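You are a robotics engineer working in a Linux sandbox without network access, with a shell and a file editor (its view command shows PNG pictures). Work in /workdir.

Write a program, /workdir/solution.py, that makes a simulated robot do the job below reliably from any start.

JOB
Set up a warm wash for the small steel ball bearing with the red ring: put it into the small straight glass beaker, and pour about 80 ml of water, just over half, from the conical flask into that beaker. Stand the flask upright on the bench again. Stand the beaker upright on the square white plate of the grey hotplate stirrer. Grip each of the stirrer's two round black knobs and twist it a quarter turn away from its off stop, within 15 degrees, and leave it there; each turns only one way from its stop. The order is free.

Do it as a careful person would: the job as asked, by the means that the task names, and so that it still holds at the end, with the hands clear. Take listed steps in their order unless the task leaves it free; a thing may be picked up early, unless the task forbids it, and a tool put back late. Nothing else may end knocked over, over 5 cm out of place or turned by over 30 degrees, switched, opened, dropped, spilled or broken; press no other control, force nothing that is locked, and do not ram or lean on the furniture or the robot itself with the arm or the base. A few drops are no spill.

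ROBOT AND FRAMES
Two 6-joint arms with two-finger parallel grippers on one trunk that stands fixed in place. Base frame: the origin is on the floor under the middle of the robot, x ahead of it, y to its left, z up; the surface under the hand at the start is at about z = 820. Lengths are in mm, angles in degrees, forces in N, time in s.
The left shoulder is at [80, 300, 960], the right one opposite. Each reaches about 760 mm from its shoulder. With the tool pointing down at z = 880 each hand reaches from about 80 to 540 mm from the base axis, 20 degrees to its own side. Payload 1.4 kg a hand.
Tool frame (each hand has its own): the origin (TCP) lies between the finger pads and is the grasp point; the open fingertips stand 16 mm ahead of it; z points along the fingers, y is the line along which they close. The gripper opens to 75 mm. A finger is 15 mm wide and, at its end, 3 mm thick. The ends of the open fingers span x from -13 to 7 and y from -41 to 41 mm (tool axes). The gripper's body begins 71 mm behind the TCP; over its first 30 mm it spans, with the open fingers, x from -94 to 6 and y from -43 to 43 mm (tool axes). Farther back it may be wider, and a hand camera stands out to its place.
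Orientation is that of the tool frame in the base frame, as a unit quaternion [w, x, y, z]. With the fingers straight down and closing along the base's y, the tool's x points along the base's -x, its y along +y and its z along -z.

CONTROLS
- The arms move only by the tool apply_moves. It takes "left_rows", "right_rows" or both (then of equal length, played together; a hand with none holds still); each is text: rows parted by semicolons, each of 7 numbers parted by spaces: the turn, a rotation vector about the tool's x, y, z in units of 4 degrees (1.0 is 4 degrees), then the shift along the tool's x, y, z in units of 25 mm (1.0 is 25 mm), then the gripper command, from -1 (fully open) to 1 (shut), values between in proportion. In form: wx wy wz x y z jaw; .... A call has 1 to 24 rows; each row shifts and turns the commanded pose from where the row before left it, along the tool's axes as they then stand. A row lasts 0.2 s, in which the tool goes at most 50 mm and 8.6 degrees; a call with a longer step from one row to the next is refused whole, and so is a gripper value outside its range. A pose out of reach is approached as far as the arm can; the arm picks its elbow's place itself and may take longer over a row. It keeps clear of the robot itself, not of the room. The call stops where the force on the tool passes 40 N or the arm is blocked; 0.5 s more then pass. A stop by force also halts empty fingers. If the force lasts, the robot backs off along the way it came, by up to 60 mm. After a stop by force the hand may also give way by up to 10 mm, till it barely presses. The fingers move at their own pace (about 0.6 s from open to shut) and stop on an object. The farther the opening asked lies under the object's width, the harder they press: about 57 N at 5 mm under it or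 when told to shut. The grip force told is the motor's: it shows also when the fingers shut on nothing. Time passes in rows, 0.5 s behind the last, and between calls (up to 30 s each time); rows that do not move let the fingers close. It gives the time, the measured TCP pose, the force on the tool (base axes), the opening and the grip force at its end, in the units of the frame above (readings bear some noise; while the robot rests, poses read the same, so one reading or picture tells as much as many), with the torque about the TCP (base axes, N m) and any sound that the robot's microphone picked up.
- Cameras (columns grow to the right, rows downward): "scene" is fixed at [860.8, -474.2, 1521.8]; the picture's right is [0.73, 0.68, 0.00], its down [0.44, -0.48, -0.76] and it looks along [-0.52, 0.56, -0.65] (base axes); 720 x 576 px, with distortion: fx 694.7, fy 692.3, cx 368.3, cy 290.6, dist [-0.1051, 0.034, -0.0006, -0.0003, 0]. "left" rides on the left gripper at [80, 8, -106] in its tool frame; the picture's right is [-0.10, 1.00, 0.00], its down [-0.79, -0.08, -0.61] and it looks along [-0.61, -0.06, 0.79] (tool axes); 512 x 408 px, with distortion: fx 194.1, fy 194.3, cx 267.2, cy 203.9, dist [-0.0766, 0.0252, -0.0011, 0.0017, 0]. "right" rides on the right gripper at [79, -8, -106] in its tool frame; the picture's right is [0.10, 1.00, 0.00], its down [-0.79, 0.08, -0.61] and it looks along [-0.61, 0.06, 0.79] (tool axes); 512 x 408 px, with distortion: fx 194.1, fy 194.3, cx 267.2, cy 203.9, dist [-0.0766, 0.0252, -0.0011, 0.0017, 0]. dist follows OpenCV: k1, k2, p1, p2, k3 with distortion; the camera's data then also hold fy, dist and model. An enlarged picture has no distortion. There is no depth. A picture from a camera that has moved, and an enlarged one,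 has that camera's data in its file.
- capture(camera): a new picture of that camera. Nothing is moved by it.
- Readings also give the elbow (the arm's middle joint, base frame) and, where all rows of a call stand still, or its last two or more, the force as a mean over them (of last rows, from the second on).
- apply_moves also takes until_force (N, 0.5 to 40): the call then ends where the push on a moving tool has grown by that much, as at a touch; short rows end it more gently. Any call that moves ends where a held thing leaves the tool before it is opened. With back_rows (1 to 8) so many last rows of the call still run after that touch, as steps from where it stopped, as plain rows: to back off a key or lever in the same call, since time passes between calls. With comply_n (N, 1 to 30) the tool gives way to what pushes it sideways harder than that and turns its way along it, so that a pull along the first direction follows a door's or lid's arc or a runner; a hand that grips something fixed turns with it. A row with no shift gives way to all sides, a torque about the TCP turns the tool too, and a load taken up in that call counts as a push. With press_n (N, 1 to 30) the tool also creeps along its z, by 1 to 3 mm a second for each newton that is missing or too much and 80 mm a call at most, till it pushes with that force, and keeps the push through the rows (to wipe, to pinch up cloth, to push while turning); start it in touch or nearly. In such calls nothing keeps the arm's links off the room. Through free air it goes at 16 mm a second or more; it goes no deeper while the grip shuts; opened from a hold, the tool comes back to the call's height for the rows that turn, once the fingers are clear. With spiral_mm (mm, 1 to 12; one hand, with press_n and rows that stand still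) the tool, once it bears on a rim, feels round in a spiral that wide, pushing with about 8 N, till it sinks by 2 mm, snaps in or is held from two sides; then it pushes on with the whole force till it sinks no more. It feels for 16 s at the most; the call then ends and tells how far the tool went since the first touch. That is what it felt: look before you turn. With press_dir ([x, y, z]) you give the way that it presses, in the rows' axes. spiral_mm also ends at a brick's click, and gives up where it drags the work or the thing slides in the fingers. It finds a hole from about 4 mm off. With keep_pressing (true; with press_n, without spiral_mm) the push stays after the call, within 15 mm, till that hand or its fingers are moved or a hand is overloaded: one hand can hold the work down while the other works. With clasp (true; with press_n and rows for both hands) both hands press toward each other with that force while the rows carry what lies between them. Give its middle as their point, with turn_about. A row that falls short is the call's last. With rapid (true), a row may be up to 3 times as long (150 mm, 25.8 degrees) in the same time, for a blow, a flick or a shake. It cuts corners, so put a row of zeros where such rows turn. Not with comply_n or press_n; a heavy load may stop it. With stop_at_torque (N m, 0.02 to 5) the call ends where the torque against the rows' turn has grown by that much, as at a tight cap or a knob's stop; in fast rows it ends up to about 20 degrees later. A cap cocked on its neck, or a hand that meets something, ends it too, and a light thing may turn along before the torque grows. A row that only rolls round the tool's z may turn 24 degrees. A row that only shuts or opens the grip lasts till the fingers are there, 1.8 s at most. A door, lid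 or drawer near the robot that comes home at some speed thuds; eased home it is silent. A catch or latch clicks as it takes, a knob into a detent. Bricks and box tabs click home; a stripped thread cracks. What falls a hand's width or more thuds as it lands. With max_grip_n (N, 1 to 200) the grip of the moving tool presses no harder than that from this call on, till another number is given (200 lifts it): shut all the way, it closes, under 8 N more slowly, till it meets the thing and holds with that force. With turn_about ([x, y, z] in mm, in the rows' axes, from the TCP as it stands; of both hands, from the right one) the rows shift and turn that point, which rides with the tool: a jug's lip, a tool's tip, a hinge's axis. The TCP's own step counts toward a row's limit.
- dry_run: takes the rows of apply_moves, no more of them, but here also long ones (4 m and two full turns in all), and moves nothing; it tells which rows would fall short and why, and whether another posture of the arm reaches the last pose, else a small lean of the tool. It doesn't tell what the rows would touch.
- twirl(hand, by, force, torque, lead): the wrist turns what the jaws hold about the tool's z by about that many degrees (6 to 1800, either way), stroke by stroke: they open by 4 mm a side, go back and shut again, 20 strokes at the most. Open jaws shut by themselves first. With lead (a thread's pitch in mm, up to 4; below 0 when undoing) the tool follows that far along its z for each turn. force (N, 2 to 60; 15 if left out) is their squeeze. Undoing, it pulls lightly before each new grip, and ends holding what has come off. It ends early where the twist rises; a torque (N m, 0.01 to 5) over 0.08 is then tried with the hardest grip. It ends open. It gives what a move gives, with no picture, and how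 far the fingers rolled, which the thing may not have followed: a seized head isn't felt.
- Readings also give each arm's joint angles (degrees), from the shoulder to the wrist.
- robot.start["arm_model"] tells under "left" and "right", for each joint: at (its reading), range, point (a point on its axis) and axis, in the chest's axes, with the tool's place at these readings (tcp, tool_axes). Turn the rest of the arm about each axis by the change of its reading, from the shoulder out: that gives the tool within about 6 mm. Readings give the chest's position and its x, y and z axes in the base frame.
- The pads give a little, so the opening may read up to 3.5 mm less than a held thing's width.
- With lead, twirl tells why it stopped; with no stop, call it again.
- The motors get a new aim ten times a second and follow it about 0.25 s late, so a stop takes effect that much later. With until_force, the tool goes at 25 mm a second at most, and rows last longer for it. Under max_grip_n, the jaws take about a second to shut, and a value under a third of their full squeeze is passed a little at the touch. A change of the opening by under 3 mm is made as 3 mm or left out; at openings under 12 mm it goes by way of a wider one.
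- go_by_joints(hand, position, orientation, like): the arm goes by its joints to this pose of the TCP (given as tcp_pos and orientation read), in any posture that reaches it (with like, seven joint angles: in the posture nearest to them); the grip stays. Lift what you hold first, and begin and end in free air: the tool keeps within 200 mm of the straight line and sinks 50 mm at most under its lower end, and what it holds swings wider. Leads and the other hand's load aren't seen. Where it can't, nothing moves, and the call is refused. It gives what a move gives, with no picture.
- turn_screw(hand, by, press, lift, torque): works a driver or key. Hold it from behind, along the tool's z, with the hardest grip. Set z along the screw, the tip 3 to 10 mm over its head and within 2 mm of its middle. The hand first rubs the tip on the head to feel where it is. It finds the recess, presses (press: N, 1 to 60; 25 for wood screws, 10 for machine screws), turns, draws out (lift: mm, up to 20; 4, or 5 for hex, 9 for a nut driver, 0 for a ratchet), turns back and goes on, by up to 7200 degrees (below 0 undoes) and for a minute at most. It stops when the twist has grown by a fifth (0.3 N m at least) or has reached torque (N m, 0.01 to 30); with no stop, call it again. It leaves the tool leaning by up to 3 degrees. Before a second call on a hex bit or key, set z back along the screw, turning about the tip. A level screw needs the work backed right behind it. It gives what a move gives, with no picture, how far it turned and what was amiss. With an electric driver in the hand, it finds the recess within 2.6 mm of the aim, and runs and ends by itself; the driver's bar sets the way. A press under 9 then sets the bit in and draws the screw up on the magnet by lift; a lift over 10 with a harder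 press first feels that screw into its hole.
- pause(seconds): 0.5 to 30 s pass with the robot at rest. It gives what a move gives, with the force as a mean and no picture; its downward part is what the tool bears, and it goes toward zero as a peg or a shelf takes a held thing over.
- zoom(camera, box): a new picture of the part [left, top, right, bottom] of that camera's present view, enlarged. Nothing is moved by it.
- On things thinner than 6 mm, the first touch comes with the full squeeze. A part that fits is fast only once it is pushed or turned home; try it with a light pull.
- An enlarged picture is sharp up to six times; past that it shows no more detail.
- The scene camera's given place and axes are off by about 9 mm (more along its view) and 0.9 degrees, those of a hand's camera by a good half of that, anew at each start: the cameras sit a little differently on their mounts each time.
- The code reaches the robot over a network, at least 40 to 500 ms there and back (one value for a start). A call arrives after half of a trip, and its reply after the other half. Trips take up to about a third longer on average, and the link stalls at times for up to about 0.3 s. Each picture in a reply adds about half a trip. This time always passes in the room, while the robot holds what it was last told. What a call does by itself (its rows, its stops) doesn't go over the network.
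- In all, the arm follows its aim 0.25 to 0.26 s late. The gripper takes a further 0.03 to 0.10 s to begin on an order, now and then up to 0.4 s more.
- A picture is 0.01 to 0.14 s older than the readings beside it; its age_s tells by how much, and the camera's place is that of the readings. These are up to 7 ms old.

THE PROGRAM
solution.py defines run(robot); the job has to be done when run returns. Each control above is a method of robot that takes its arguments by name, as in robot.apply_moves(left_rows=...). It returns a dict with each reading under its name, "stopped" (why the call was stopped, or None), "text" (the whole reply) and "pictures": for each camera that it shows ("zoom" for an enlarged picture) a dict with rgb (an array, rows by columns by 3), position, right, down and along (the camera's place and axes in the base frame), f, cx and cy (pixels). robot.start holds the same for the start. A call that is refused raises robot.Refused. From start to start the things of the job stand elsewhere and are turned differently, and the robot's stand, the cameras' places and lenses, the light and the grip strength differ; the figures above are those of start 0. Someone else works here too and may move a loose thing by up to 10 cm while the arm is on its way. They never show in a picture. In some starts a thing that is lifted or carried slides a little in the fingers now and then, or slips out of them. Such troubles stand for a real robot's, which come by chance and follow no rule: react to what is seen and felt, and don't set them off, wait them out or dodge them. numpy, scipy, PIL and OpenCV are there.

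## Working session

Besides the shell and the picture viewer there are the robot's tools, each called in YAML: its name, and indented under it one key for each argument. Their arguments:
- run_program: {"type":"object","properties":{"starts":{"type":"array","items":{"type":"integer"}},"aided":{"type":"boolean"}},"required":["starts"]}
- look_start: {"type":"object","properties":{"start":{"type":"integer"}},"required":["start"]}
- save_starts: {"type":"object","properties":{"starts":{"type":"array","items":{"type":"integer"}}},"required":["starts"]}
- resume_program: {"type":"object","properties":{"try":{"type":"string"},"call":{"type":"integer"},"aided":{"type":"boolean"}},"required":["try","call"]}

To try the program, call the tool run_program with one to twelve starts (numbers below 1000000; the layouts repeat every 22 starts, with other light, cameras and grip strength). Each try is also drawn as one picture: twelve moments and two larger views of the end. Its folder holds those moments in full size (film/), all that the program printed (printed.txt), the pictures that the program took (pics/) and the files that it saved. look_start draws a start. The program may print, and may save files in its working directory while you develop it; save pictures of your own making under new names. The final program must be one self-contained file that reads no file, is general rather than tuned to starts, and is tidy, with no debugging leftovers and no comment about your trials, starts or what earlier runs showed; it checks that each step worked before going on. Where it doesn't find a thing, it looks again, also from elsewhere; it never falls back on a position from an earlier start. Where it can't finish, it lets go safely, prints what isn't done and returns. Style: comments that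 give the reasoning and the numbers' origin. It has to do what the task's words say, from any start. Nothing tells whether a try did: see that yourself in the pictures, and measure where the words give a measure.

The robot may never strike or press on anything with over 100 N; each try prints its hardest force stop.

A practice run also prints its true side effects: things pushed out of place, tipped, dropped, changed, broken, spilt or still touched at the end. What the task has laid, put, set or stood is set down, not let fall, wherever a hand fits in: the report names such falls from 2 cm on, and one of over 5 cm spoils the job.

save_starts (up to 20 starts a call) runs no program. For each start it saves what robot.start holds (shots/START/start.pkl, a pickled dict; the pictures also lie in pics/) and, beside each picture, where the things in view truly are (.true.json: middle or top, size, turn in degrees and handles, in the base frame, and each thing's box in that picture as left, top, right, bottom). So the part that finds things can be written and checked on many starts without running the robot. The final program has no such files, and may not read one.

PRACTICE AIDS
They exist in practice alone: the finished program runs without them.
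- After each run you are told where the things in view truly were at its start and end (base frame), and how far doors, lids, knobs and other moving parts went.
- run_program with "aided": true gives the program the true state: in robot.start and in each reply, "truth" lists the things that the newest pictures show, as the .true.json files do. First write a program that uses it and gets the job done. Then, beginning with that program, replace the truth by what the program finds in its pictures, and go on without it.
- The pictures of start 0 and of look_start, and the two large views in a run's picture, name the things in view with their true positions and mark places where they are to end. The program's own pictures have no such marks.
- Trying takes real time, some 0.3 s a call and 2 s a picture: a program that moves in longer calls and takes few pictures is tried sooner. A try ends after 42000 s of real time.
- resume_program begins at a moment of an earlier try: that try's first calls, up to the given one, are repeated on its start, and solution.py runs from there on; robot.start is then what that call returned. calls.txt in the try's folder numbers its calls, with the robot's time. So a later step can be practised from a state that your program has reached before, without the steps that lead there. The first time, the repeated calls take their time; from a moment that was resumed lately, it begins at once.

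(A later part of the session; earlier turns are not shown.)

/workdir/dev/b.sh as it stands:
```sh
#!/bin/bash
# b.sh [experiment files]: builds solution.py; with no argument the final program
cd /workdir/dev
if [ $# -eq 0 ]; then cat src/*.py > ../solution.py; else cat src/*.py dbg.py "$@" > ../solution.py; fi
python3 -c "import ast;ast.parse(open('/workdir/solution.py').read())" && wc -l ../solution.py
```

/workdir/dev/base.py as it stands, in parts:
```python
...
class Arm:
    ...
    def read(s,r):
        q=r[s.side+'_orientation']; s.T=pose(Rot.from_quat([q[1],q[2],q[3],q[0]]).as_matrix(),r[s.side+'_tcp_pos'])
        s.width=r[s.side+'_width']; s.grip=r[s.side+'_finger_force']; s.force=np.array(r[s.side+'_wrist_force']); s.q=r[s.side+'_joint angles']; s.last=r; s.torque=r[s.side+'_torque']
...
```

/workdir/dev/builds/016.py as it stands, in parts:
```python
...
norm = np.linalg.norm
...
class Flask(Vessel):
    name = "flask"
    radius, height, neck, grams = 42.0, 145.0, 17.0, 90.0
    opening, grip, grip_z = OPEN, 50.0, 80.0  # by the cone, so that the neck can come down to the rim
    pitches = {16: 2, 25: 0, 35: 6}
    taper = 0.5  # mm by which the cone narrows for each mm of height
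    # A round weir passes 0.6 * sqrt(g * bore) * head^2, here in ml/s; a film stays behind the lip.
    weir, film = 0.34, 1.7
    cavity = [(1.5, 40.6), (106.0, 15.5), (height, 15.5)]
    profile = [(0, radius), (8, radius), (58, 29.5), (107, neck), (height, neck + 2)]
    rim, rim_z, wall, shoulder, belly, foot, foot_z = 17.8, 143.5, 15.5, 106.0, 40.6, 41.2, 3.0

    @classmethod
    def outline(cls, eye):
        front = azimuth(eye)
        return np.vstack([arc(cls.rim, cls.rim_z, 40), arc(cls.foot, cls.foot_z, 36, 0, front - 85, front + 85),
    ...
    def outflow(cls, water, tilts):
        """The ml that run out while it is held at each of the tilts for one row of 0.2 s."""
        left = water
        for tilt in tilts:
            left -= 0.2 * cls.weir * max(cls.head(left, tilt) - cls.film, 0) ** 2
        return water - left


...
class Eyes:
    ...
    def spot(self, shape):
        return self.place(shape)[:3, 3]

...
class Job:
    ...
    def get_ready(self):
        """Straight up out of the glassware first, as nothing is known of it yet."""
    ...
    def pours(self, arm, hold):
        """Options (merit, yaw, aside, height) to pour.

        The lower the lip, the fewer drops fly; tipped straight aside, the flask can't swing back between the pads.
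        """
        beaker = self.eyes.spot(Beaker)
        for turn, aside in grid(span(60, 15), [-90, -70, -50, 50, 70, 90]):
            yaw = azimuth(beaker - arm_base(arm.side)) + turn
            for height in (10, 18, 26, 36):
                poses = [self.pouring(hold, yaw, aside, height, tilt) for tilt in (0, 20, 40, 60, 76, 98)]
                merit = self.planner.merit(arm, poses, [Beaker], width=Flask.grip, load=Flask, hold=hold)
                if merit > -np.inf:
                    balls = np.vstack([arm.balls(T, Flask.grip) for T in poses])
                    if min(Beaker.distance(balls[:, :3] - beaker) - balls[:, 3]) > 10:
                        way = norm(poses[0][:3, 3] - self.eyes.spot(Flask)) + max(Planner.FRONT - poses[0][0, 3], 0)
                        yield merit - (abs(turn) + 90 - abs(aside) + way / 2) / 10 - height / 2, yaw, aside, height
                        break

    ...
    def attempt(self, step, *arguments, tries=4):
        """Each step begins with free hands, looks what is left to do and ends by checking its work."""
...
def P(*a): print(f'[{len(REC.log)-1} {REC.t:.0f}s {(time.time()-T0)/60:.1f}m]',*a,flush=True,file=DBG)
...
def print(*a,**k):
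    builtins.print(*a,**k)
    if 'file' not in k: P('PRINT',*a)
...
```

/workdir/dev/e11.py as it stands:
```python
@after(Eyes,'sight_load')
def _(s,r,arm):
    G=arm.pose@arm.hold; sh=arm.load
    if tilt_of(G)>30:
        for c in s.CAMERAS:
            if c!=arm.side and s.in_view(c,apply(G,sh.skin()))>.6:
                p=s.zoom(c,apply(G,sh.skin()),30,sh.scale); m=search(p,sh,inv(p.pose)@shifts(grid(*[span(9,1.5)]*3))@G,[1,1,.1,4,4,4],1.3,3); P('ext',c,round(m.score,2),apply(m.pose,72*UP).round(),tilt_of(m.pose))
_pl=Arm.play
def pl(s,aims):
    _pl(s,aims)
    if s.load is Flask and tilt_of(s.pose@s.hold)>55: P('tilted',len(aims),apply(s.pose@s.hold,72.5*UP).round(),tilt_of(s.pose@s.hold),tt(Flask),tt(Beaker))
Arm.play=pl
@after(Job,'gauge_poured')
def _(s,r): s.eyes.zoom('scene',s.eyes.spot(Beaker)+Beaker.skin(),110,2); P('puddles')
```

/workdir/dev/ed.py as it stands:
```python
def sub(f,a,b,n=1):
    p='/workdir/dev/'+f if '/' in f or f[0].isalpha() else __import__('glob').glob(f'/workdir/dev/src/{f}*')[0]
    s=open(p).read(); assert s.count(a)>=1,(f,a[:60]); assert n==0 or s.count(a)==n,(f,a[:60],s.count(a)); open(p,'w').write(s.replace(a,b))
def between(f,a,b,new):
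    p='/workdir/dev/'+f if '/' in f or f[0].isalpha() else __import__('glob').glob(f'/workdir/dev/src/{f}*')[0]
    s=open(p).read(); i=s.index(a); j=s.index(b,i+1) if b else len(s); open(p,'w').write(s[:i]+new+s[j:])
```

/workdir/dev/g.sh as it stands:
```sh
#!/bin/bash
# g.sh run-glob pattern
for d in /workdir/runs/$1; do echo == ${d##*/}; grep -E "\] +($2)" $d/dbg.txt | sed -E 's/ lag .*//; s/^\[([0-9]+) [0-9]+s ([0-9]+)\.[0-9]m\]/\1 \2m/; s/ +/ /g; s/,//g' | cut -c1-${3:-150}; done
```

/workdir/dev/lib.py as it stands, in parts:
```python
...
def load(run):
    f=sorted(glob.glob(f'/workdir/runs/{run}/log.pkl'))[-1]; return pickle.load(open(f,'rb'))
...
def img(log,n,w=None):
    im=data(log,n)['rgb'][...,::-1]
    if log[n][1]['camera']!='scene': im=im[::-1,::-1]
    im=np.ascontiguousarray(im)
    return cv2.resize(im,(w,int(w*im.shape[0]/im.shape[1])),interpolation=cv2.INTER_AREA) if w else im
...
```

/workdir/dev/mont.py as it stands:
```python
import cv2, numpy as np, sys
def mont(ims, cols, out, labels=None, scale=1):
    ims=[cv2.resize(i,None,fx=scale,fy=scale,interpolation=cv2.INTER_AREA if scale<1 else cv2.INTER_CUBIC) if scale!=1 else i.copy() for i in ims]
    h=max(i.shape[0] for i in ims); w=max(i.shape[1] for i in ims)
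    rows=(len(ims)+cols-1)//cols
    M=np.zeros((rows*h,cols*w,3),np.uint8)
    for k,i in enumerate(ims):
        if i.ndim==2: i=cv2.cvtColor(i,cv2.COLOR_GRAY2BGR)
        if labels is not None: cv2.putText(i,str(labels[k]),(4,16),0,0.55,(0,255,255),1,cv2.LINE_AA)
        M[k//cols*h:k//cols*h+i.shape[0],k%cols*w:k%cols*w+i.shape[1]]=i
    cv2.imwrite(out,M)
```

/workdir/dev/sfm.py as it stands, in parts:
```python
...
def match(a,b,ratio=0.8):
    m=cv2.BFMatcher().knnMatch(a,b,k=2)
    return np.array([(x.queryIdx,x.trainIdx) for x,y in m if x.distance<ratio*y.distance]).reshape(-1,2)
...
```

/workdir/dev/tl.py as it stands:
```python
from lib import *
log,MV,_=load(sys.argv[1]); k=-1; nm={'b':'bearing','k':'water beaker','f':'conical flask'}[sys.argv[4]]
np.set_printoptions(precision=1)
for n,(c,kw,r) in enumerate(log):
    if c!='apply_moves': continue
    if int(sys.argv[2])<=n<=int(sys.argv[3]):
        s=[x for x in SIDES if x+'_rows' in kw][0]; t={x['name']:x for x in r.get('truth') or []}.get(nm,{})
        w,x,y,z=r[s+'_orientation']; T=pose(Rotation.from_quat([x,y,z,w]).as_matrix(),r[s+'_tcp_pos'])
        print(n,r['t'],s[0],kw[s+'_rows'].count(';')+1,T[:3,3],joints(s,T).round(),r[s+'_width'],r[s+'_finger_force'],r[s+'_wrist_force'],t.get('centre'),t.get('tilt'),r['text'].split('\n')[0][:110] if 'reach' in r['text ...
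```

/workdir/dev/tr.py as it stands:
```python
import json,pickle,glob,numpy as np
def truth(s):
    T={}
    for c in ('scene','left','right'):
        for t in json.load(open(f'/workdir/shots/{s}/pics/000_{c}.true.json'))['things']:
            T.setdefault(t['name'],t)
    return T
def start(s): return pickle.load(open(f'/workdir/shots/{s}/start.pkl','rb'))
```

```bash
cd /workdir/dev && ./g.sh '016_*' 'stroke|POURED|tilted 24|brought (left|right) \[|ext |line ' 150
```

```text
== 016_start66
41 2m line flask [(151 0.55) (108 0.04)]
61 4m brought left [np.float64(-16.759882131704252) np.float64(50.0) 10] < tNone> < tNone>
61 4m stroke 80.0 76.0 94.25
64 4m ext right 0.6 [403. -24. 917.] 48.4
67 17m tilted 24 [422. -17. 933.] 73.8 < tNone> < tNone>
83 20m line beaker [(83 0.51) (71 0.13)]
86 20m line flask [(65 0.51) (77 0.12)]
86 20m POURED True 83.0 of 151.0
== 016_start67
41 2m line flask [(152 0.49) (105 0.1)]
63 4m brought right [np.float64(45.649545361647526) np.float64(50.0) 10] < tNone> < tNone>
63 4m stroke 80.0 76.0 94.0
66 4m ext scene 0.64 [461. 5. 908.] 50.8
68 15m tilted 24 [466. 21. 934.] 74.1 < tNone> < tNone>
85 17m line beaker [(84 0.46) (31 0.13)]
88 18m line flask [(61 0.5) (17 0.1)]
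88 18m POURED True 84.0 of 152.0
== 016_start69
41 2m line flask [(153 0.47) (108 0.06)]
60 4m brought left [np.float64(-16.57453003071545) np.float64(50.0) 10] < tNone> < tNone>
60 4m stroke 80.0 76.0 93.75
63 4m ext right 0.64 [494. 90. 919.] 49.5
65 16m tilted 24 [510. 98. 932.] 74.5 < tNone> < tNone>
82 18m line beaker [(78 0.5) (66 0.16)]
85 18m line flask [(69 0.41) (17 0.22)]
85 18m POURED True 78.0 of 153.0
== 016_start71
41 2m line flask [(152 0.53) (116 0.08)]
64 3m brought right [np.float64(47.4315273898245) np.float64(50.0) 18] < tNone> < tNone>
64 3m stroke 80.0 76.0 94.0
68 13m tilted 24 [428. -0. 940.] 74.1 < tNone> < tNone>
84 15m line beaker [(78 0.45) (90 0.16)]
87 15m line flask [(65 0.43) (77 0.13)]
87 15m POURED True 78.0 of 152.0
== 016_start72
43 2m line flask [(152 0.58) (108 0.05)]
64 4m brought left [np.float64(24.484378694132094) np.float64(50.0) 10] < tNone> < tNone>
64 4m stroke 80.0 76.0 94.0
67 4m ext scene 0.78 [378. 170. 924.] 48.2
68 4m ext right 0.54 [374. 177. 913.] 50.3
71 17m tilted 24 [378. 181. 933.] 74.3 < tNone> < tNone>
88 20m line beaker [(82 0.56) (94 0.07)]
91 20m line flask [(64 0.51) (76 0.17)]
91 20m POURED True 82.0 of 152.0
== 016_start73
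41 2m line flask [(152 0.47) (106 0.11)]
63 4m brought right [np.float64(84.35113549072722) np.float64(50.0) 10] < tNone> < tNone>
63 4m stroke 80.0 76.0 94.0
66 4m ext scene 0.71 [496. 140. 913.] 50.0
67 4m ext left 0.59 [487. 145. 910.] 50.9
69 15m tilted 24 [489. 149. 933.] 74.5 < tNone> < tNone>
86 17m line beaker [(89 0.43) (101 0.11)]
89 18m line flask [(63 0.49) (18 0.23)]
89 18m POURED True 89.0 of 152.0
== 016_start74
41 2m line flask [(152 0.44) (174 -0.0)]
64 4m brought right [np.float64(34.32390615453991) np.float64(70.0) 36] < tNone> < tNone>
64 4m stroke 80.0 76.0 94.0
67 4m ext scene 0.67 [459. 44. 932.] 50.4
69 16m tilted 24 [458. 55. 958.] 74.2 < tNone> < tNone>
86 18m line beaker [(95 0.43) (83 0.21)]
89 18m line flask [(58 0.43) (22 0.16)]
89 18m POURED True 94.0 of 152.0
== 016_start80
43 2m line flask [(152 0.51) (164 0.04)]
65 4m brought right [np.float64(42.798161163648096) np.float64(-70.0) 36] < tNone> < tNone>
65 4m stroke 80.0 76.0 94.0
68 4m ext left 0.57 [459. 193. 936.] 48.7
70 15m tilted 24 [468. 191. 953.] 74.6 < tNone> < tNone>
87 21m line beaker [(75 0.53) (141 0.08)]
90 21m line flask [(72 0.5) (17 0.14)]
90 21m POURED True 75.0 of 152.0
== 016_start82
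41 3m line flask [(153 0.53) (105 0.07)]
62 4m brought left [np.float64(7.377701107685389) np.float64(50.0) 10] < tNone> < tNone>
62 4m stroke 80.0 76.0 93.75
65 5m ext scene 0.65 [380. 164. 910.] 50.5
68 18m tilted 24 [392. 177. 935.] 73.8 < tNone> < tNone>
85 21m line beaker [(82 0.5) (94 0.1)]
88 21m line flask [(67 0.52) (17 0.07)]
88 21m POURED True 82.0 of 153.0
== 016_start83
42 3m line flask [(152 0.56) (200 0.07)]
76 6m line flask [(152 0.55) (200 0.07)]
95 7m brought left [np.float64(-16.254236854131555) np.float64(50.0) 10] < tNone> < tNone>
95 7m stroke 80.0 76.0 94.0
98 8m ext scene 0.76 [409. 120. 913.] 49.6
99 8m ext right 0.75 [404. 111. 912.] 49.3
102 22m tilted 24 [416. 128. 933.] 74.0 < tNone> < tNone>
119 25m line beaker [(87 0.4) (75 0.11)]
122 25m line flask [(61 0.58) (73 0.11)]
122 25m POURED True 87.0 of 152.0
== 016_start86
42 2m line flask [(152 0.56) (105 0.12)]
63 4m brought left [np.float64(21.38678680423583) np.float64(50.0) 10] < tNone> < tNone>
63 4m stroke 80.0 76.0 94.0
66 4m ext scene 0.77 [375. 156. 910.] 48.8
67 4m ext right 0.56 [386. 162. 915.] 50.4
70 16m tilted 24 [389. 162. 933.] 74.0 < tNone> < tNone>
87 19m line beaker [(82 0.65) (94 0.14)]
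90 19m line flask [(64 0.52) (76 0.13)]
90 19m POURED True 82.0 of 152.0
== 016_start87
41 2m line flask [(152 0.58) (191 0.01)]
62 4m brought right [np.float64(64.5609830348725) np.float64(50.0) 18] < tNone> < tNone>
62 4m stroke 80.0 76.0 94.0
65 4m ext scene 0.77 [449. 21. 919.] 49.2
67 15m tilted 24 [450. 35. 940.] 74.5 < tNone> < tNone>
84 17m line beaker [(79 0.47) (67 0.15)]
87 18m line flask [(69 0.5) (17 0.12)]
87 18m POURED True 79.0 of 152.0
```

```bash
cd /workdir/dev && grep -n "weir" builds/015.py; ./g.sh '015_*' 'stroke|line [bf]' 110 | awk '/==/{printf "\n%s", $2} !/==/{ $1="";$2=""; printf " |%s", $0}' | sed -E 's/\) \([0-9]+ -?[0-9.]+\)\]/)/g; s/line //g'
```

```text
433:    # A round weir passes 0.6 * sqrt(g * bore) * head^2, here in ml/s; a film stays behind the lip.
434:    weir, film = 0.33, 1.7
461:            left -= 0.2 * cls.weir * max(cls.head(left, tilt) - cls.film, 0) ** 2

015_start46 |  flask [(153 0.49) |  flask [(153 0.51) |  stroke 80.0 76.0 94.0 |  beaker [(87 0.53) |  flask [(61 0.38)
015_start48 |  flask [(153 0.52) |  stroke 80.0 76.0 94.0 |  beaker [(81 0.49) |  flask [(65 0.37)
015_start50 |  flask [(151 0.42) |  stroke 80.0 76.0 94.25 |  beaker [(76 0.52) |  flask [(68 0.47)
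015_start52 |  flask [(152 0.53) |  stroke 80.0 76.0 94.25 |  beaker [(74 0.36) |  flask [(72 0.41)
015_start53 |  flask [(153 0.48) |  stroke 80.0 76.0 94.0 |  beaker [(83 0.42) |  flask [(68 0.39)
015_start54 |  flask [(154 0.52) |  stroke 80.0 76.0 93.75 |  beaker [(80 0.46) |  flask [(73 0.55)
015_start55 |  flask [(154 0.43) |  stroke 80.0 76.0 93.75 |  beaker [(75 0.58) |  flask [(74 0.44)
015_start56 |  flask [(152 0.56) |  flask [(152 0.6) |  stroke 80.0 76.0 94.25 |  beaker [(73 0.48) |  flask [(73 0.44)
015_start57 |  flask [(152 0.53) |  stroke 80.0 76.0 94.25 |  beaker [(82 0.52) |  flask [(66 0.57)
015_start59 |  flask [(151 0.47) |  stroke 80.0 76.0 94.25 |  beaker [(85 0.51) |  flask [(63 0.43)
015_start62 |  flask [(151 0.57) |  flask [(151 0.56) |  stroke 80.0 76.0 94.25 |  beaker [(83 0.5) |  flask [(66 0.5)
015_start63 |  flask [(151 0.65) |  stroke 80.0 76.0 94.25 |  beaker [(89 0.4) |  flask [(63 0.47)
```

```bash
cd /workdir/dev && cat t31.py; sed -i "s/015_/016_/g" t31.py; python3 t31.py '016_*'; ls ../runs/016_start71 ../runs/016_start71/film
```

```text
from lib import *
ims=[];lab=[]
for l in open('out/pud.txt'):
    s,n=l.split(); ims.append(img(load(sys.argv[1]+'_start'+s)[0],int(n),375)); lab.append(s)
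mont(ims,4,'out/a.png',lab)
../runs/016_start71:
calls.txt
dbg.txt
film
film.png
log.pkl
pics
printed.txt
solution.py

../runs/016_start71/film:
00_0s.png
01_14s.png
02_32s.png
03_47s.png
04_68s.png
05_88s.png
06_107s.png
07_127s.png
08_149s.png
09_177s.png
10_209s.png
11_238s.pngTraceback (most recent call last):
  File "/workdir/dev/t31.py", line 4, in <module>
    s,n=l.split(); ims.append(img(load(sys.argv[1]+'_start'+s)[0],int(n),375)); lab.append(s)
                                  ~~~~^^^^^^^^^^^^^^^^^^^^^^^^
  File "/workdir/dev/lib.py", line 81, in load
    f=sorted(glob.glob(f'/workdir/runs/{run}/log.pkl'))[-1]; return pickle.load(open(f,'rb'))
      ~~~~~~~~~~~~~~~~~~~~~~~~~~~~~~~~~~~~~~~~~~~~~~~~~^^^^
IndexError: list index out of range
```

View /workdir/dev/out/a.png

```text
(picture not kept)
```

```bash
cd /workdir/dev && for d in ../runs/016_start*; do echo "${d##*start} $(grep puddles $d/dbg.txt | tail -1 | sed -E 's/^\[([0-9]+).*/\1/')"; done > out/pud.txt && python3 t31.py 016 && ./g.sh '016_*' 'red |PRINT T|CHANGED|AIM|STOPPED|SOUND' 140 | grep -v "red True"
```

```text
== 016_start66
87 20m PRINT The beaker holds 83 ml of water.
195 33m PRINT The job is done.
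== 016_start67
89 18m PRINT The beaker holds 84 ml of water.
195 31m PRINT The job is done.
== 016_start69
86 18m PRINT The beaker holds 78 ml of water.
185 32m PRINT The job is done.
== 016_start71
88 15m PRINT The beaker holds 78 ml of water.
191 28m PRINT The job is done.
== 016_start72
92 20m PRINT The beaker holds 82 ml of water.
205 34m PRINT The job is done.
== 016_start73
90 18m PRINT The beaker holds 89 ml of water.
197 31m PRINT The job is done.
== 016_start74
90 18m PRINT The beaker holds 94 ml of water.
== 016_start80
91 21m PRINT The beaker holds 75 ml of water.
200 33m PRINT The job is done.
== 016_start82
89 22m PRINT The beaker holds 82 ml of water.
198 35m PRINT The job is done.
== 016_start83
59 5m STOPPED stopped in row 11 (left hand): the held thing left the tool; the commanded pose is now the measured one
59 5m PRINT Trouble: the flask is slipping out of the hand.
123 25m PRINT The beaker holds 87 ml of water.
229 38m PRINT The job is done.
== 016_start86
91 19m PRINT The beaker holds 82 ml of water.
197 32m PRINT The job is done.
== 016_start87
88 18m PRINT The beaker holds 79 ml of water.
192 31m PRINT The job is done.
```

View /workdir/dev/out/a.png

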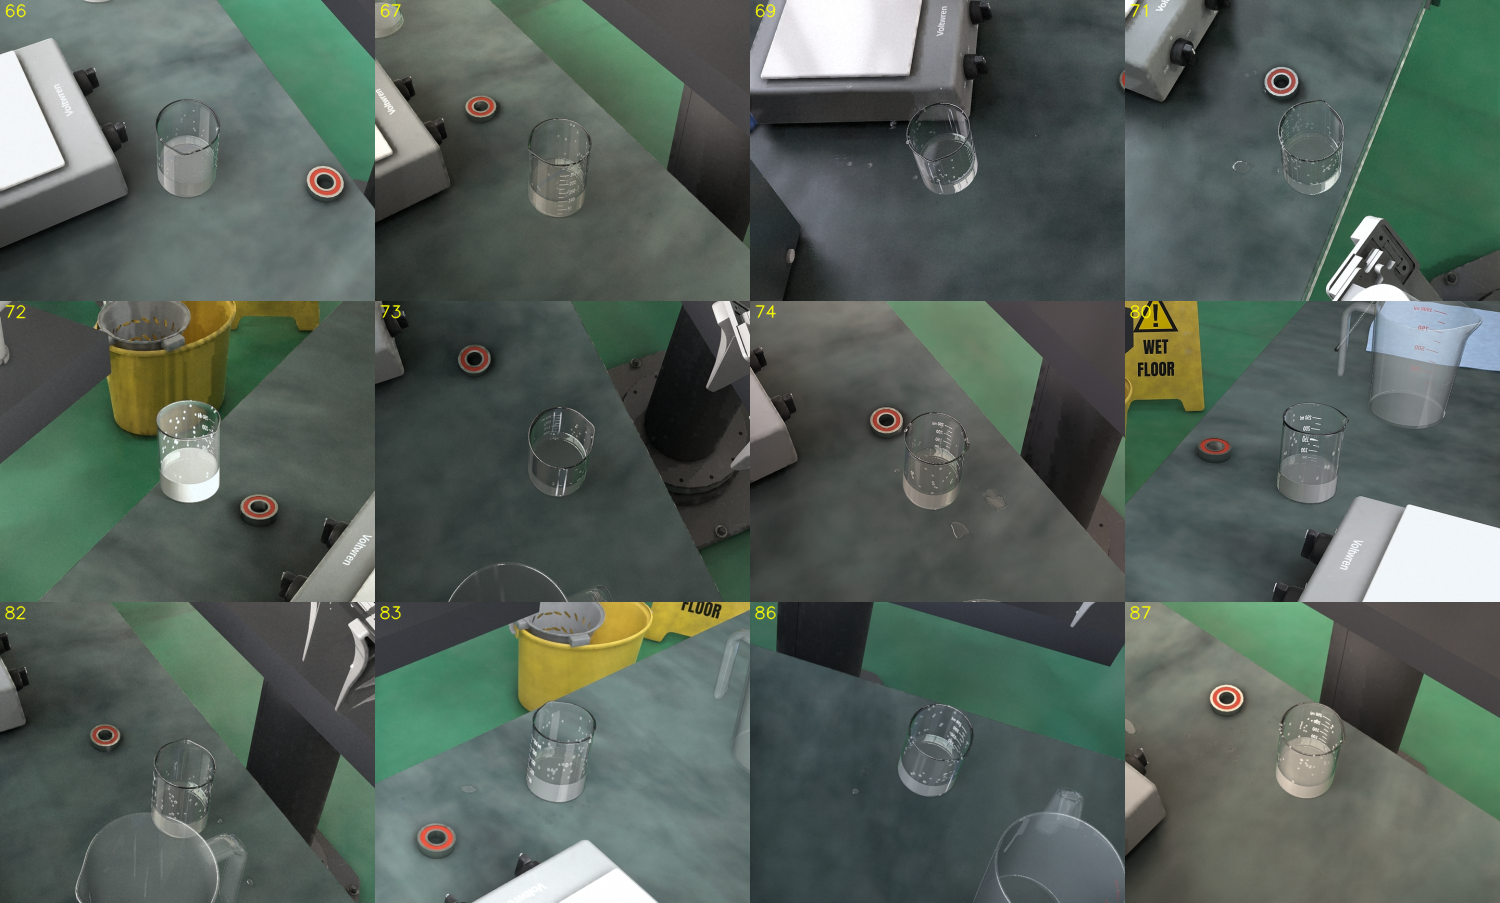

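```bash
cd /workdir/dev && python3 - <<'E'
from lib import *
import re
ims=[];lab=[]
for s in ('71','72'):
    log=load('016_start'+s)[0]
    ns=[int(re.match(r'\[(\d+)',l).group(1)) for l in open(f'../runs/016_start{s}/dbg.txt') if 'look beaker' in l]
    for n in (ns[-1]-2,ns[-1]-1,ns[-1]):
        if log[n][0]=='zoom': ims.append(img(log,n,400)); lab.append(f'{s} {n}')
mont(ims,3,'out/a.png',lab)
E
python3 - <<'E'
import sys; sys.path.insert(0,'/workdir/dev')
from lib import *
for w,f in ((0.34,1.7),(0.34,1.3),(0.34,1.0),(0.33,1.0),(0.33,1.2)):
    Flask.weir,Flask.film=w,f
    print(w,f,[round(Flask.outflow(152,np.interp(np.arange(25),[0,11,19,24],[76,p,p,74])),1) for p in (93,93.5,94,94.5)])
print(0.6*np.sqrt(9810*31)/1000)
E
```

```text
0.34 1.7 [np.float64(74.6), np.float64(77.2), np.float64(79.8), np.float64(82.3)]
0.34 1.3 [np.float64(77.1), np.float64(79.7), np.float64(82.3), np.float64(84.8)]
0.34 1.0 [np.float64(79.0), np.float64(81.6), np.float64(84.2), np.float64(86.7)]
0.33 1.0 [np.float64(78.3), np.float64(80.9), np.float64(83.5), np.float64(86.0)]
0.33 1.2 [np.float64(77.0), np.float64(79.6), np.float64(82.2), np.float64(84.7)]
0.33087701642755424
```

View /workdir/dev/out/a.png

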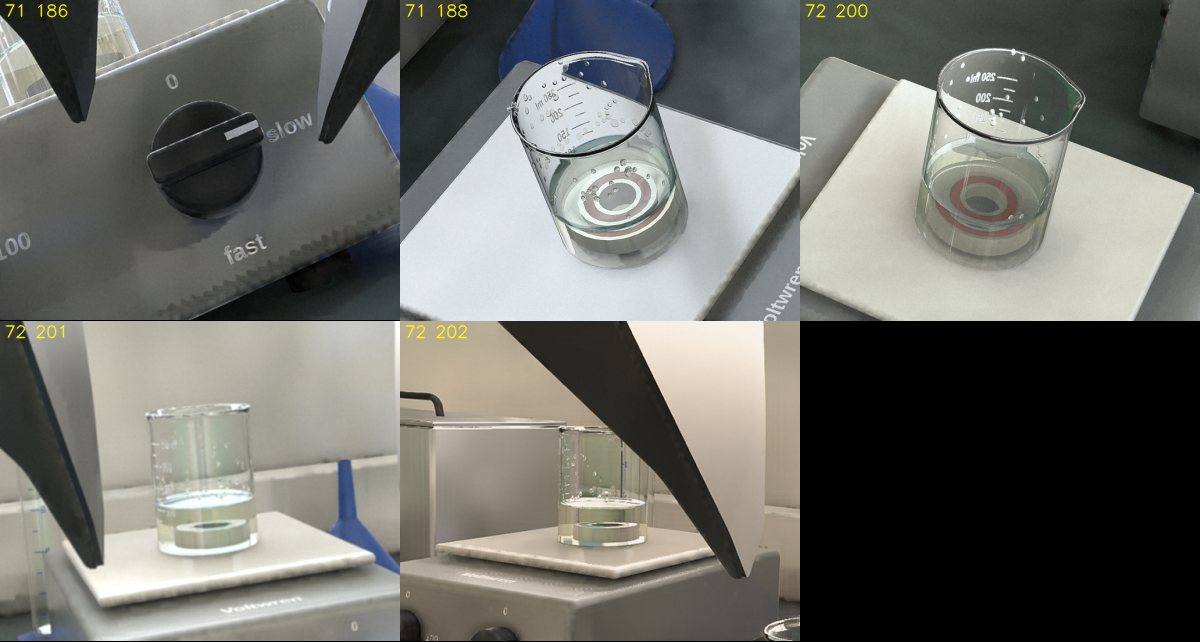

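```bash
cd /workdir/dev && python3 - <<'E'
import re,glob,numpy as np
T={66:((352,119),(487,34),(462,-215)),67:((462,-63),(457,105),(501,-284)),69:((344,31),(580,148),(436,-196)),71:((489,1),(413,84),(451,-122)),72:((493,264),(401,267),(463,-181)),73:((471,45),(424,212),(495,-192)),74:((437,36),(435,140),(470,-372)),80:((415,164),(542,146),(487,-368)),82:((467,99),(434,247),(411,-275)),83:((485,4),(483,177),(437,-167)),86:((506,6),(415,245),(433,-208)),87:((392,-20),(411,118),(520,-346))}
for s,t in T.items():
    out=[]
    txt=open(f'../runs/016_start{s}/dbg.txt').read()
    for nm,p in zip(('bearing','beaker','flask'),t):
        part=txt.split('took '+nm)[0]
        L=np.array([[float(x) for x in m.split()[:2]] for m in re.findall(r'look '+nm+r' \[([^\]]+)\]',part)])
        d=np.linalg.norm(L-p,axis=1); out.append(f'{nm} {d.max():.1f}/{d[-1]:.1f}')
    print(s,*out)
E
python3 tl.py 016_start83 50 75 f 2>/dev/null | head -30; grep -E "^\[(5[0-9]|6[0-9]|7[0-6]) " ../runs/016_start83/dbg.txt | grep -v sight | cut -c1-170
```

```text
66 bearing 4.7/2.9 beaker 6.7/2.7 flask 7.3/6.4
67 bearing 2.3/2.3 beaker 3.1/1.9 flask 1.6/1.6
69 bearing 3.1/3.1 beaker 4.5/4.5 flask 6.1/6.1
71 bearing 1.3/0.5 beaker 3.6/3.6 flask 2.5/2.5
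72 bearing 3.8/0.6 beaker 4.3/4.3 flask 3.8/3.8
73 bearing 2.2/2.0 beaker 5.2/4.0 flask 4.3/4.3
74 bearing 1.1/0.2 beaker 2.8/2.2 flask 4.1/4.1
80 bearing 2.5/0.9 beaker 6.6/5.5 flask 4.9/4.8
82 bearing 1.5/0.8 beaker 9.2/9.2 flask 3.8/3.8
83 bearing 2.0/0.9 beaker 10.7/9.9 flask 2.9/2.9
86 bearing 2.0/1.1 beaker 7.9/7.0 flask 2.9/2.9
87 bearing 3.0/3.0 beaker 4.3/1.1 flask 1.4/1.3
53 82.5 l 6 [ 402.  -118.1  892.6] [-51.  61. -46. -18.   1.   0.] 75.1 0.0 [-0.2, -1.1, 2.1] None None 
55 86.3 l 9 [ 436.1 -162.5  893.6] [-51.  52. -39. -18.   0.   0.] 75.1 0.0 [-3.1, 4.4, 1.8] None None 
56 88.1 l 1 [ 435.6 -162.5  893.1] [-51.  52. -39. -18.   1.   0.] 50.8 60.3 [-4.0, 3.8, 0.3] None None 
57 90.4 l 7 [ 437.3 -161.6  913.8] [-51.  54. -35. -18.   0.   0.] 50.8 60.2 [-0.4, -0.4, -5.7] None None 
59 95.2 l 24 [383.9 -55.1 941.3] [-53.  76. -45. -13.  16.  -4.] 35.7 60.6 [0.2, 0.0, -0.3] None None t: 95.2
61 99.1 l 11 [ 435.3 -159.   952. ] [-51.  59. -28. -18.   1.  -0.] 35.7 59.6 [-7.0, 7.8, -1.9] None None 
63 101.9 l 6 [ 438.4 -163.6  945.6] [-51.  57. -30. -16.   1.   0.] 35.7 59.7 [0.5, -0.3, 0.0] None None 
64 103.8 l 5 [ 437.9 -163.2  945.1] [-51.  57. -30. -16.   1.   0.] 35.7 59.8 [-0.7, 0.7, -0.9] None None 
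65 105.1 l 1 [ 437.6 -162.6  943.3] [-51.  57. -30. -17.   1.   0.] 74.5 0.0 [-0.2, -1.1, -0.8] None None 
66 107.8 l 9 [ 399.3 -113.9  940.8] [-51.  68. -37. -17.   1.   0.] 74.5 0.0 [2.9, -3.4, -0.6] None None 
67 112.4 l 18 [ 298.7  299.1 1031.8] [  7. 125.  14. -49. -14.  16.] 74.5 0.1 [0.4, -3.3, -2.7] None None 
[52 76s 3.9m]  look flask [ 437.8 -168.2  820.6] err [nan nan nan]
[54 82s 4.0m]  look flask [ 435.2 -164.7  820.6] err [nan nan nan]
[56 88s 4.2m]  jaws left 0 -> 50.8 tcp [ 431.2 -162.2  899.5] yaw/pitch -51 16
[57 90s 4.4m] took flask 50.8 [ 435.8 -164.9  913.6] < tNone> lag [-0.   2.4  1.6  2.5  0.  -0.1] sag [0.  1.2 0.8 3.  0.  0. ]
[58 90s 4.4m] load flask  0.68 [0.1, -1.3, -0.4, -0.1, 0.1, -0.3] 0.68 [0.1, -1.6, -0.4, -0.1, 0.0, 0.2] mid [ 436. -165.  914.] 0.7 < tNone>
[59 95s 5.1m] STOPPED stopped in row 11 (left hand): the held thing left the tool; the commanded pose is now the measured one
[59 95s 5.1m] PRINT Trouble: the flask is slipping out of the hand.
[60 95s 5.1m] load flask  0.63 [-0.2, 4.1, 0.7, 7.1, -1.4, 17.3] 0.66 [0.0, 4.5, -0.0, 7.9, -0.4, 18.3] mid [385. -60. 913.] 4.9 < tNone>
[62 99s 5.3m] load flask  0.56 [-0.1, 4.2, 0.4, 5.3, -1.5, 18.9] 0.6 [0.1, 3.4, -0.3, 7.9, -0.7, 20.3] mid [ 434. -163.  922.] 0.5 < tNone>
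[64 104s 5.6m] lower 1 0.5 < tNone> < tNone>
[64 104s 5.6m] let go flask < tNone> 
[65 105s 5.6m]  jaws left 75.0 -> 74.5 tcp [ 433.5 -162.6  949.7] yaw/pitch -51 15
[70 112s 6.0m]  look beaker [489.4 175.6 820.5] err [nan nan nan]
[73 112s 6.1m]  look flask [ 435.7 -169.9  820.5] err [nan nan nan]
[76 112s 6.3m]  look flask [ 435.8 -169.9  820.5] err [nan nan nan]
[76 112s 6.3m] line flask [(152, 0.55), (200, 0.07)]
```

```bash
cd /workdir/dev && python3 - <<'E'
from ed import *
sub('30',"weir, film = 0.34, 1.7","weir, film = 0.33, 1.1")
sub('80',"abs(aside) + way / 2) / 10","abs(aside) + way / 3) / 10")
E
python3 sim2.py 'range(22)' '[0]' | sed -E 's/ bear.* f:/ f:/; s/ b:.*off[0-9]+//'
cat > e12.py <<'E'

_pour=Job.pour
def pour(s,a):
    if not s.poured:
        short=[16,24,40][int(s.eyes.spot(Beaker)[1]//100)%3]; P('short by',short); _pour(s,a-short); s.poured=80.
    else: _pour(s,a)
Job.pour=pour
def do(s):
    s.get_ready(); s.attempt(s.survey_bench); return {'water':s.attempt(s.fill_beaker)}
Job.do=do
E
```

```text
0/0 t150 cpu6 m11 flas:r25 [38,-50,18] f:n73,h[50,23,0,0,0],off0 
1/0 t156 cpu5 m9 flas:r16 [46,-50,10] f:n86,h[86,0,0,0,0],off5 
2/0 t158 cpu5 m9 flas:r16 [72,50,10] f:n84,h[52,32,0,0,0],off0 
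3/0 t154 cpu6 m8 flas:l16 [-16,50,10] f:n72,h[72,0,0,0,0],off0 
4/0 t156 cpu4 m11 flas:r16 [48,-70,26] f:n102,h[49,53,0,0,0],off0 
5/0 t147 cpu6 m10 flas:r25 [47,50,18] f:n51,h[35,16,0,0,0],off0 
6/0 t153 cpu5 m10 flas:l16 [9,50,10] f:n76,h[76,0,0,0,0],off28 
7/0 t156 cpu6 m11 flas:r16 [85,50,10] f:n83,h[38,45,0,0,0],off0 
8/0 t160 cpu5 m8 flas:r16 [50,-50,10] f:n96,h[96,0,0,0,0],off36 
9/0 t159 cpu6 m9 flas:r16 [33,-50,10] f:n88,h[51,37,0,0,0],off0 
10/0 t153 cpu7 m10 flas:r16 [66,50,10] f:n68,h[35,33,0,0,0],off0 
11/0 t159 cpu4 m9 flas:r16 [28,-50,10] f:n98,h[57,41,0,0,0],off0 
12/0 t154 cpu5 m10 flas:r16 [83,50,10] f:n74,h[47,27,0,0,0],off0 
13/0 t158 cpu6 m14 flas:r25 [3,-50,18] f:n106,h[19,87,0,0,0],off0 
14/0 t158 cpu4 m6 flas:r25 [43,-70,36] f:n100,h[39,37,24,0,0],off0 
15/0 t161 cpu4 m7 flas:l16 [-12,50,10] f:n81,h[62,19,0,0,0],off0 
16/0 t162 cpu5 m11 flas:l16 [7,50,10] f:n85,h[85,0,0,0,0],off0 
17/0 t157 cpu5 m7 flas:l16 [-16,50,10] f:n72,h[45,27,0,0,0],off0 
18/0 t155 cpu5 m9 flas:r16 [85,50,10] f:n77,h[46,31,0,0,0],off0 
19/0 t160 cpu5 m11 flas:l16 [9,50,10] f:n84,h[71,13,0,0,0],off0 
20/0 t161 cpu5 m9 flas:l16 [6,50,10] f:n82,h[82,0,0,0,0],off0 
21/0 t155 cpu4 m10 flas:r25 [65,50,18] f:n79,h[35,44,0,0,0],off0 
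```

```bash
cd /workdir/dev && ./b.sh e11.py e12.py
```

```text
1749 ../solution.py
```

run_program:
  starts: [0,1,5,7]
  aided: true

```text
start 0: the program ran to its end; ended at 198 s after 139 calls; force stops 0; side effects: none; picture: runs/017_start0/film.png
truly, at the start (base frame, mm): bearing middle [352.0, 119.0, 826.0], turned 116.0 degrees; water beaker middle [487.0, 34.0, 867.0], turned -121.0 degrees; conical flask middle [462.0, -215.0, 892.0], turned -38.0 degrees; wet bench top top [625.0, -150.0, 820.0], turned -90.0 degrees; plate top [711.0, -65.0, 920.0], turned -90.0 degrees; stirrer plate heat dial middle [554.0, -20.0, 870.0], turned to 270.0 degrees (shut 270.0, open 0.0); stirrer plate stir dial middle [554.0, -110.0, 870.0], turned to 0.0 degrees (shut 0.0, open 180.0); measuring jug middle [537.0, 381.0, 892.0], turned 180.0 degrees; ultrasonic bath timer knob middle [731.0, 266.0, 852.0], turned to 0.0 degrees (shut 0.0, open 270.0); stirring rod middle [415.0, 630.0, 823.0], turned -90.0 degrees; stirrer plate middle [695.0, -65.0, 870.0], turned -90.0 degrees; blue wipe middle [548.0, 648.0, 821.0], its own corners [[646.0, 773.0, 821.0], [430.0, 748.0, 821.0], [454.0, 529.0, 821.0], [670.0, 555.0, 821.0]], 100% lying open; ultrasonic bath middle [827.0, 300.0, 910.0], turned -90.0 degrees; bath lid middle [827.0, 300.0, 1016.0], turned -90.0 degrees
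truly, at the end (base frame, mm): bearing middle [352.0, 119.0, 826.0], turned 116.0 degrees; water beaker middle [487.0, 34.0, 867.0], turned -121.0 degrees; conical flask middle [466.0, -312.0, 892.0], turned -51.0 degrees; wet bench top top [625.0, -150.0, 820.0], turned -90.0 degrees; plate top [711.0, -65.0, 920.0], turned -90.0 degrees; stirrer plate heat dial middle [554.0, -20.0, 870.0], turned to 270.0 degrees (shut 270.0, open 0.0); stirrer plate stir dial middle [554.0, -110.0, 870.0], turned to 0.0 degrees (shut 0.0, open 180.0); measuring jug middle [537.0, 381.0, 892.0], turned 180.0 degrees; stirring rod middle [415.0, 630.0, 823.0], turned -90.0 degrees
truly, parts that move: stirrer plate heat dial turns from 270 (shut) to 0 (open) degrees: 270 at the start, 270 to 270 on the way, 270 at the end; stirrer plate stir dial turns from 0 (shut) to 180 (open) degrees: 0 at the start, 0 to 0 on the way, 0 at the end; ultrasonic bath timer knob turns from 0 (shut) to 270 (open) degrees: 0 at the start, 0 to 0 on the way, 0 at the end; ultrasonic bath power button slides from 0 (shut) to 2 (open) mm: -0 at the start, -0 to -0 on the way, -0 at the end
The beaker holds 73 ml of water.
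The job is done.

start 1: the program ran to its end; ended at 228 s after 139 calls; force stops 0; side effects: none; picture: runs/017_start1/film.png
truly, at the start (base frame, mm): bearing middle [462.0, -63.0, 826.0], turned -158.0 degrees; water beaker middle [457.0, 105.0, 867.0], turned 166.0 degrees; conical flask middle [501.0, -284.0, 892.0], turned -127.0 degrees; plate top [711.0, -65.0, 920.0], turned -90.0 degrees; stirrer plate heat dial middle [554.0, -20.0, 870.0], turned to 270.0 degrees (shut 270.0, open 0.0); stirrer plate stir dial middle [554.0, -110.0, 870.0], turned to 0.0 degrees (shut 0.0, open 180.0); measuring jug middle [535.0, 380.0, 892.0], turned 180.0 degrees; ultrasonic bath timer knob middle [731.0, 266.0, 852.0], turned to 0.0 degrees (shut 0.0, open 270.0); stirring rod middle [415.0, 630.0, 823.0], turned -90.0 degrees; ultrasonic bath power button middle [737.0, 205.0, 846.0], slid to -0.0 (shut 0.0, open 2.0); blue wipe middle [548.0, 648.0, 821.0], its own corners [[646.0, 773.0, 821.0], [430.0, 748.0, 821.0], [454.0, 529.0, 821.0], [670.0, 555.0, 821.0]], 100% lying open; sponge middle [445.0, -700.0, 836.0]; ultrasonic bath middle [827.0, 300.0, 910.0], turned -90.0 degrees; bath lid middle [827.0, 300.0, 1016.0], turned -90.0 degrees
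truly, at the end (base frame, mm): bearing middle [462.0, -63.0, 826.0], turned -158.0 degrees; water beaker middle [457.0, 105.0, 867.0], turned 166.0 degrees; conical flask middle [504.0, -307.0, 892.0], turned -131.0 degrees; wet bench top top [625.0, -150.0, 820.0], turned -90.0 degrees; plate top [711.0, -65.0, 920.0], turned -90.0 degrees; stirrer plate heat dial middle [554.0, -20.0, 870.0], turned to 270.0 degrees (shut 270.0, open 0.0); stirrer plate stir dial middle [554.0, -110.0, 870.0], turned to 0.0 degrees (shut 0.0, open 180.0); measuring jug middle [535.0, 380.0, 892.0], turned 180.0 degrees
truly, parts that move: stirrer plate heat dial turns from 270 (shut) to 0 (open) degrees: 270 at the start, 270 to 270 on the way, 270 at the end; stirrer plate stir dial turns from 0 (shut) to 180 (open) degrees: 0 at the start, 0 to 0 on the way, 0 at the end; ultrasonic bath timer knob turns from 0 (shut) to 270 (open) degrees: 0 at the start, 0 to 0 on the way, 0 at the end; ultrasonic bath power button slides from 0 (shut) to 2 (open) mm: -0 at the start, -0 to -0 on the way, -0 at the end
The beaker holds 78 ml of water.
The job is done.

start 5: the program ran to its end; ended at 248 s after 184 calls; force stops 0; side effects: none; picture: runs/017_start5/film.png
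truly, at the start (base frame, mm): bearing middle [489.0, 1.0, 826.0], turned 123.0 degrees; water beaker middle [413.0, 84.0, 867.0], turned 94.0 degrees; conical flask middle [451.0, -122.0, 892.0], turned -29.0 degrees; plate top [761.0, -15.0, 920.0], turned -90.0 degrees; stirrer plate heat dial middle [604.0, 30.0, 870.0], turned to 270.0 degrees (shut 270.0, open 0.0); stirrer plate stir dial middle [604.0, -60.0, 870.0], turned to 0.0 degrees (shut 0.0, open 180.0); measuring jug middle [585.0, 430.0, 892.0], turned 180.0 degrees; sponge middle [495.0, -650.0, 836.0]; ultrasonic bath timer knob middle [781.0, 316.0, 852.0], turned to 0.0 degrees (shut 0.0, open 270.0); stirring rod middle [465.0, 680.0, 823.0], turned -90.0 degrees; ultrasonic bath power button middle [787.0, 255.0, 846.0], slid to -0.0 (shut 0.0, open 2.0)
truly, at the end (base frame, mm): bearing middle [489.0, 1.0, 826.0], turned 123.0 degrees; water beaker middle [413.0, 84.0, 867.0], turned 93.0 degrees; conical flask middle [456.0, -258.0, 892.0], turned -35.0 degrees; wet bench top top [675.0, -100.0, 820.0], turned -90.0 degrees; plate top [761.0, -15.0, 920.0], turned -90.0 degrees; stirrer plate heat dial middle [604.0, 30.0, 870.0], turned to 270.0 degrees (shut 270.0, open 0.0); stirrer plate stir dial middle [604.0, -60.0, 870.0], turned to 0.0 degrees (shut 0.0, open 180.0); measuring jug middle [585.0, 430.0, 892.0], turned 180.0 degrees; sponge middle [495.0, -650.0, 836.0]
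truly, parts that move: stirrer plate heat dial turns from 270 (shut) to 0 (open) degrees: 270 at the start, 270 to 270 on the way, 270 at the end; stirrer plate stir dial turns from 0 (shut) to 180 (open) degrees: 0 at the start, 0 to 0 on the way, 0 at the end; ultrasonic bath timer knob turns from 0 (shut) to 270 (open) degrees: 0 at the start, 0 to 0 on the way, 0 at the end; ultrasonic bath power button slides from 0 (shut) to 2 (open) mm: -0 at the start, -0 to -0 on the way, -0 at the end
The beaker holds 72 ml of water.
The job is done.

start 7: the program ran to its end; ended at 197 s after 139 calls; force stops 0; side effects: none; picture: runs/017_start7/film.png
truly, at the start (base frame, mm): bearing middle [471.0, 45.0, 826.0], turned 123.0 degrees; water beaker middle [424.0, 212.0, 867.0], turned -4.0 degrees; conical flask middle [495.0, -192.0, 892.0], turned -89.0 degrees; wet bench top top [625.0, -150.0, 820.0], turned -90.0 degrees; plate top [711.0, -65.0, 920.0], turned -90.0 degrees; stirrer plate heat dial middle [554.0, -20.0, 870.0], turned to 270.0 degrees (shut 270.0, open 0.0); stirrer plate stir dial middle [554.0, -110.0, 870.0], turned to 0.0 degrees (shut 0.0, open 180.0); measuring jug middle [535.0, 380.0, 892.0], turned 180.0 degrees; stirring rod middle [415.0, 630.0, 823.0], turned -90.0 degrees; ultrasonic bath timer knob middle [731.0, 266.0, 852.0], turned to 0.0 degrees (shut 0.0, open 270.0); stirrer plate middle [695.0, -65.0, 870.0], turned -90.0 degrees; blue wipe middle [548.0, 648.0, 821.0], its own corners [[646.0, 773.0, 821.0], [430.0, 748.0, 821.0], [454.0, 529.0, 821.0], [670.0, 555.0, 821.0]], 100% lying open; ultrasonic bath middle [827.0, 300.0, 910.0], turned -90.0 degrees; bath lid middle [827.0, 300.0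, 1016.0], turned -90.0 degrees
truly, at the end (base frame, mm): bearing middle [471.0, 45.0, 826.0], turned 123.0 degrees; water beaker middle [424.0, 212.0, 867.0], turned -4.0 degrees; conical flask middle [498.0, -311.0, 892.0], turned -104.0 degrees; wet bench top top [625.0, -150.0, 820.0], turned -90.0 degrees; plate top [711.0, -65.0, 920.0], turned -90.0 degrees; stirrer plate heat dial middle [554.0, -20.0, 870.0], turned to 270.0 degrees (shut 270.0, open 0.0); stirrer plate stir dial middle [554.0, -110.0, 870.0], turned to 0.0 degrees (shut 0.0, open 180.0); measuring jug middle [535.0, 380.0, 892.0], turned 180.0 degrees; stirring rod middle [415.0, 630.0, 823.0], turned -90.0 degrees
truly, parts that move: stirrer plate heat dial turns from 270 (shut) to 0 (open) degrees: 270 at the start, 270 to 270 on the way, 270 at the end; stirrer plate stir dial turns from 0 (shut) to 180 (open) degrees: 0 at the start, 0 to 0 on the way, 0 at the end; ultrasonic bath timer knob turns from 0 (shut) to 270 (open) degrees: 0 at the start, 0 to 0 on the way, 0 at the end; ultrasonic bath power button slides from 0 (shut) to 2 (open) mm: -0 at the start, -0 to -0 on the way, -0 at the end
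The beaker holds 81 ml of water.
The job is done.
```

```bash
cd /workdir/dev; ./g.sh '017_*' 'stroke|line [bf]' 110 | awk '/==/{printf "\n%s", $2} !/==/{ $1="";$2=""; printf " |%s", $0}' | sed -E 's/\) \([0-9]+ -?[0-9.]+\)\]/)/g; s/line //g'; for d in ../runs/017_start*; do for k in 'head -1' 'tail -1'; do echo "${d##*start} $(grep puddles $d/dbg.txt | $k | sed -E 's/^\[([0-9]+).*/\1/')"; done; done > out/pud.txt && python3 t31.py 017
```

```text
017_start0 |  flask [(152 0.51) |  stroke 64.0 76.0 90.5 |  beaker [(54 0.56) |  flask [(87 0.3) |  stroke 25.0 82.0 91.75 |  beaker [(73 0.55) |  flask [(80 0.34)
017_start1 |  flask [(152 0.52) |  stroke 56.0 76.0 89.5 |  beaker [(47 0.36) |  flask [(102 0.46) |  stroke 33.0 81.0 92.25 |  beaker [(78 0.4) |  flask [(73 0.44)
017_start5 |  flask [(152 0.6) |  stroke 64.0 76.0 90.5 |  beaker [(53 0.46) |  flask [(87 0.53) |  stroke 26.0 82.0 91.75 |  beaker [(66 0.42) |  flask [(76 0.53) |  stroke 14.0 83.0 91.0 |  beaker [(72 0.46) |  flask [(70 0.52)
017_start7 |  flask [(152 0.66) |  stroke 40.0 76.0 87.5 |  beaker [(17 0.57) |  flask [(124 0.63) |  stroke 62.0 78.0 93.0 |  beaker [(82 0.46) |  flask [(64 0.58)
```

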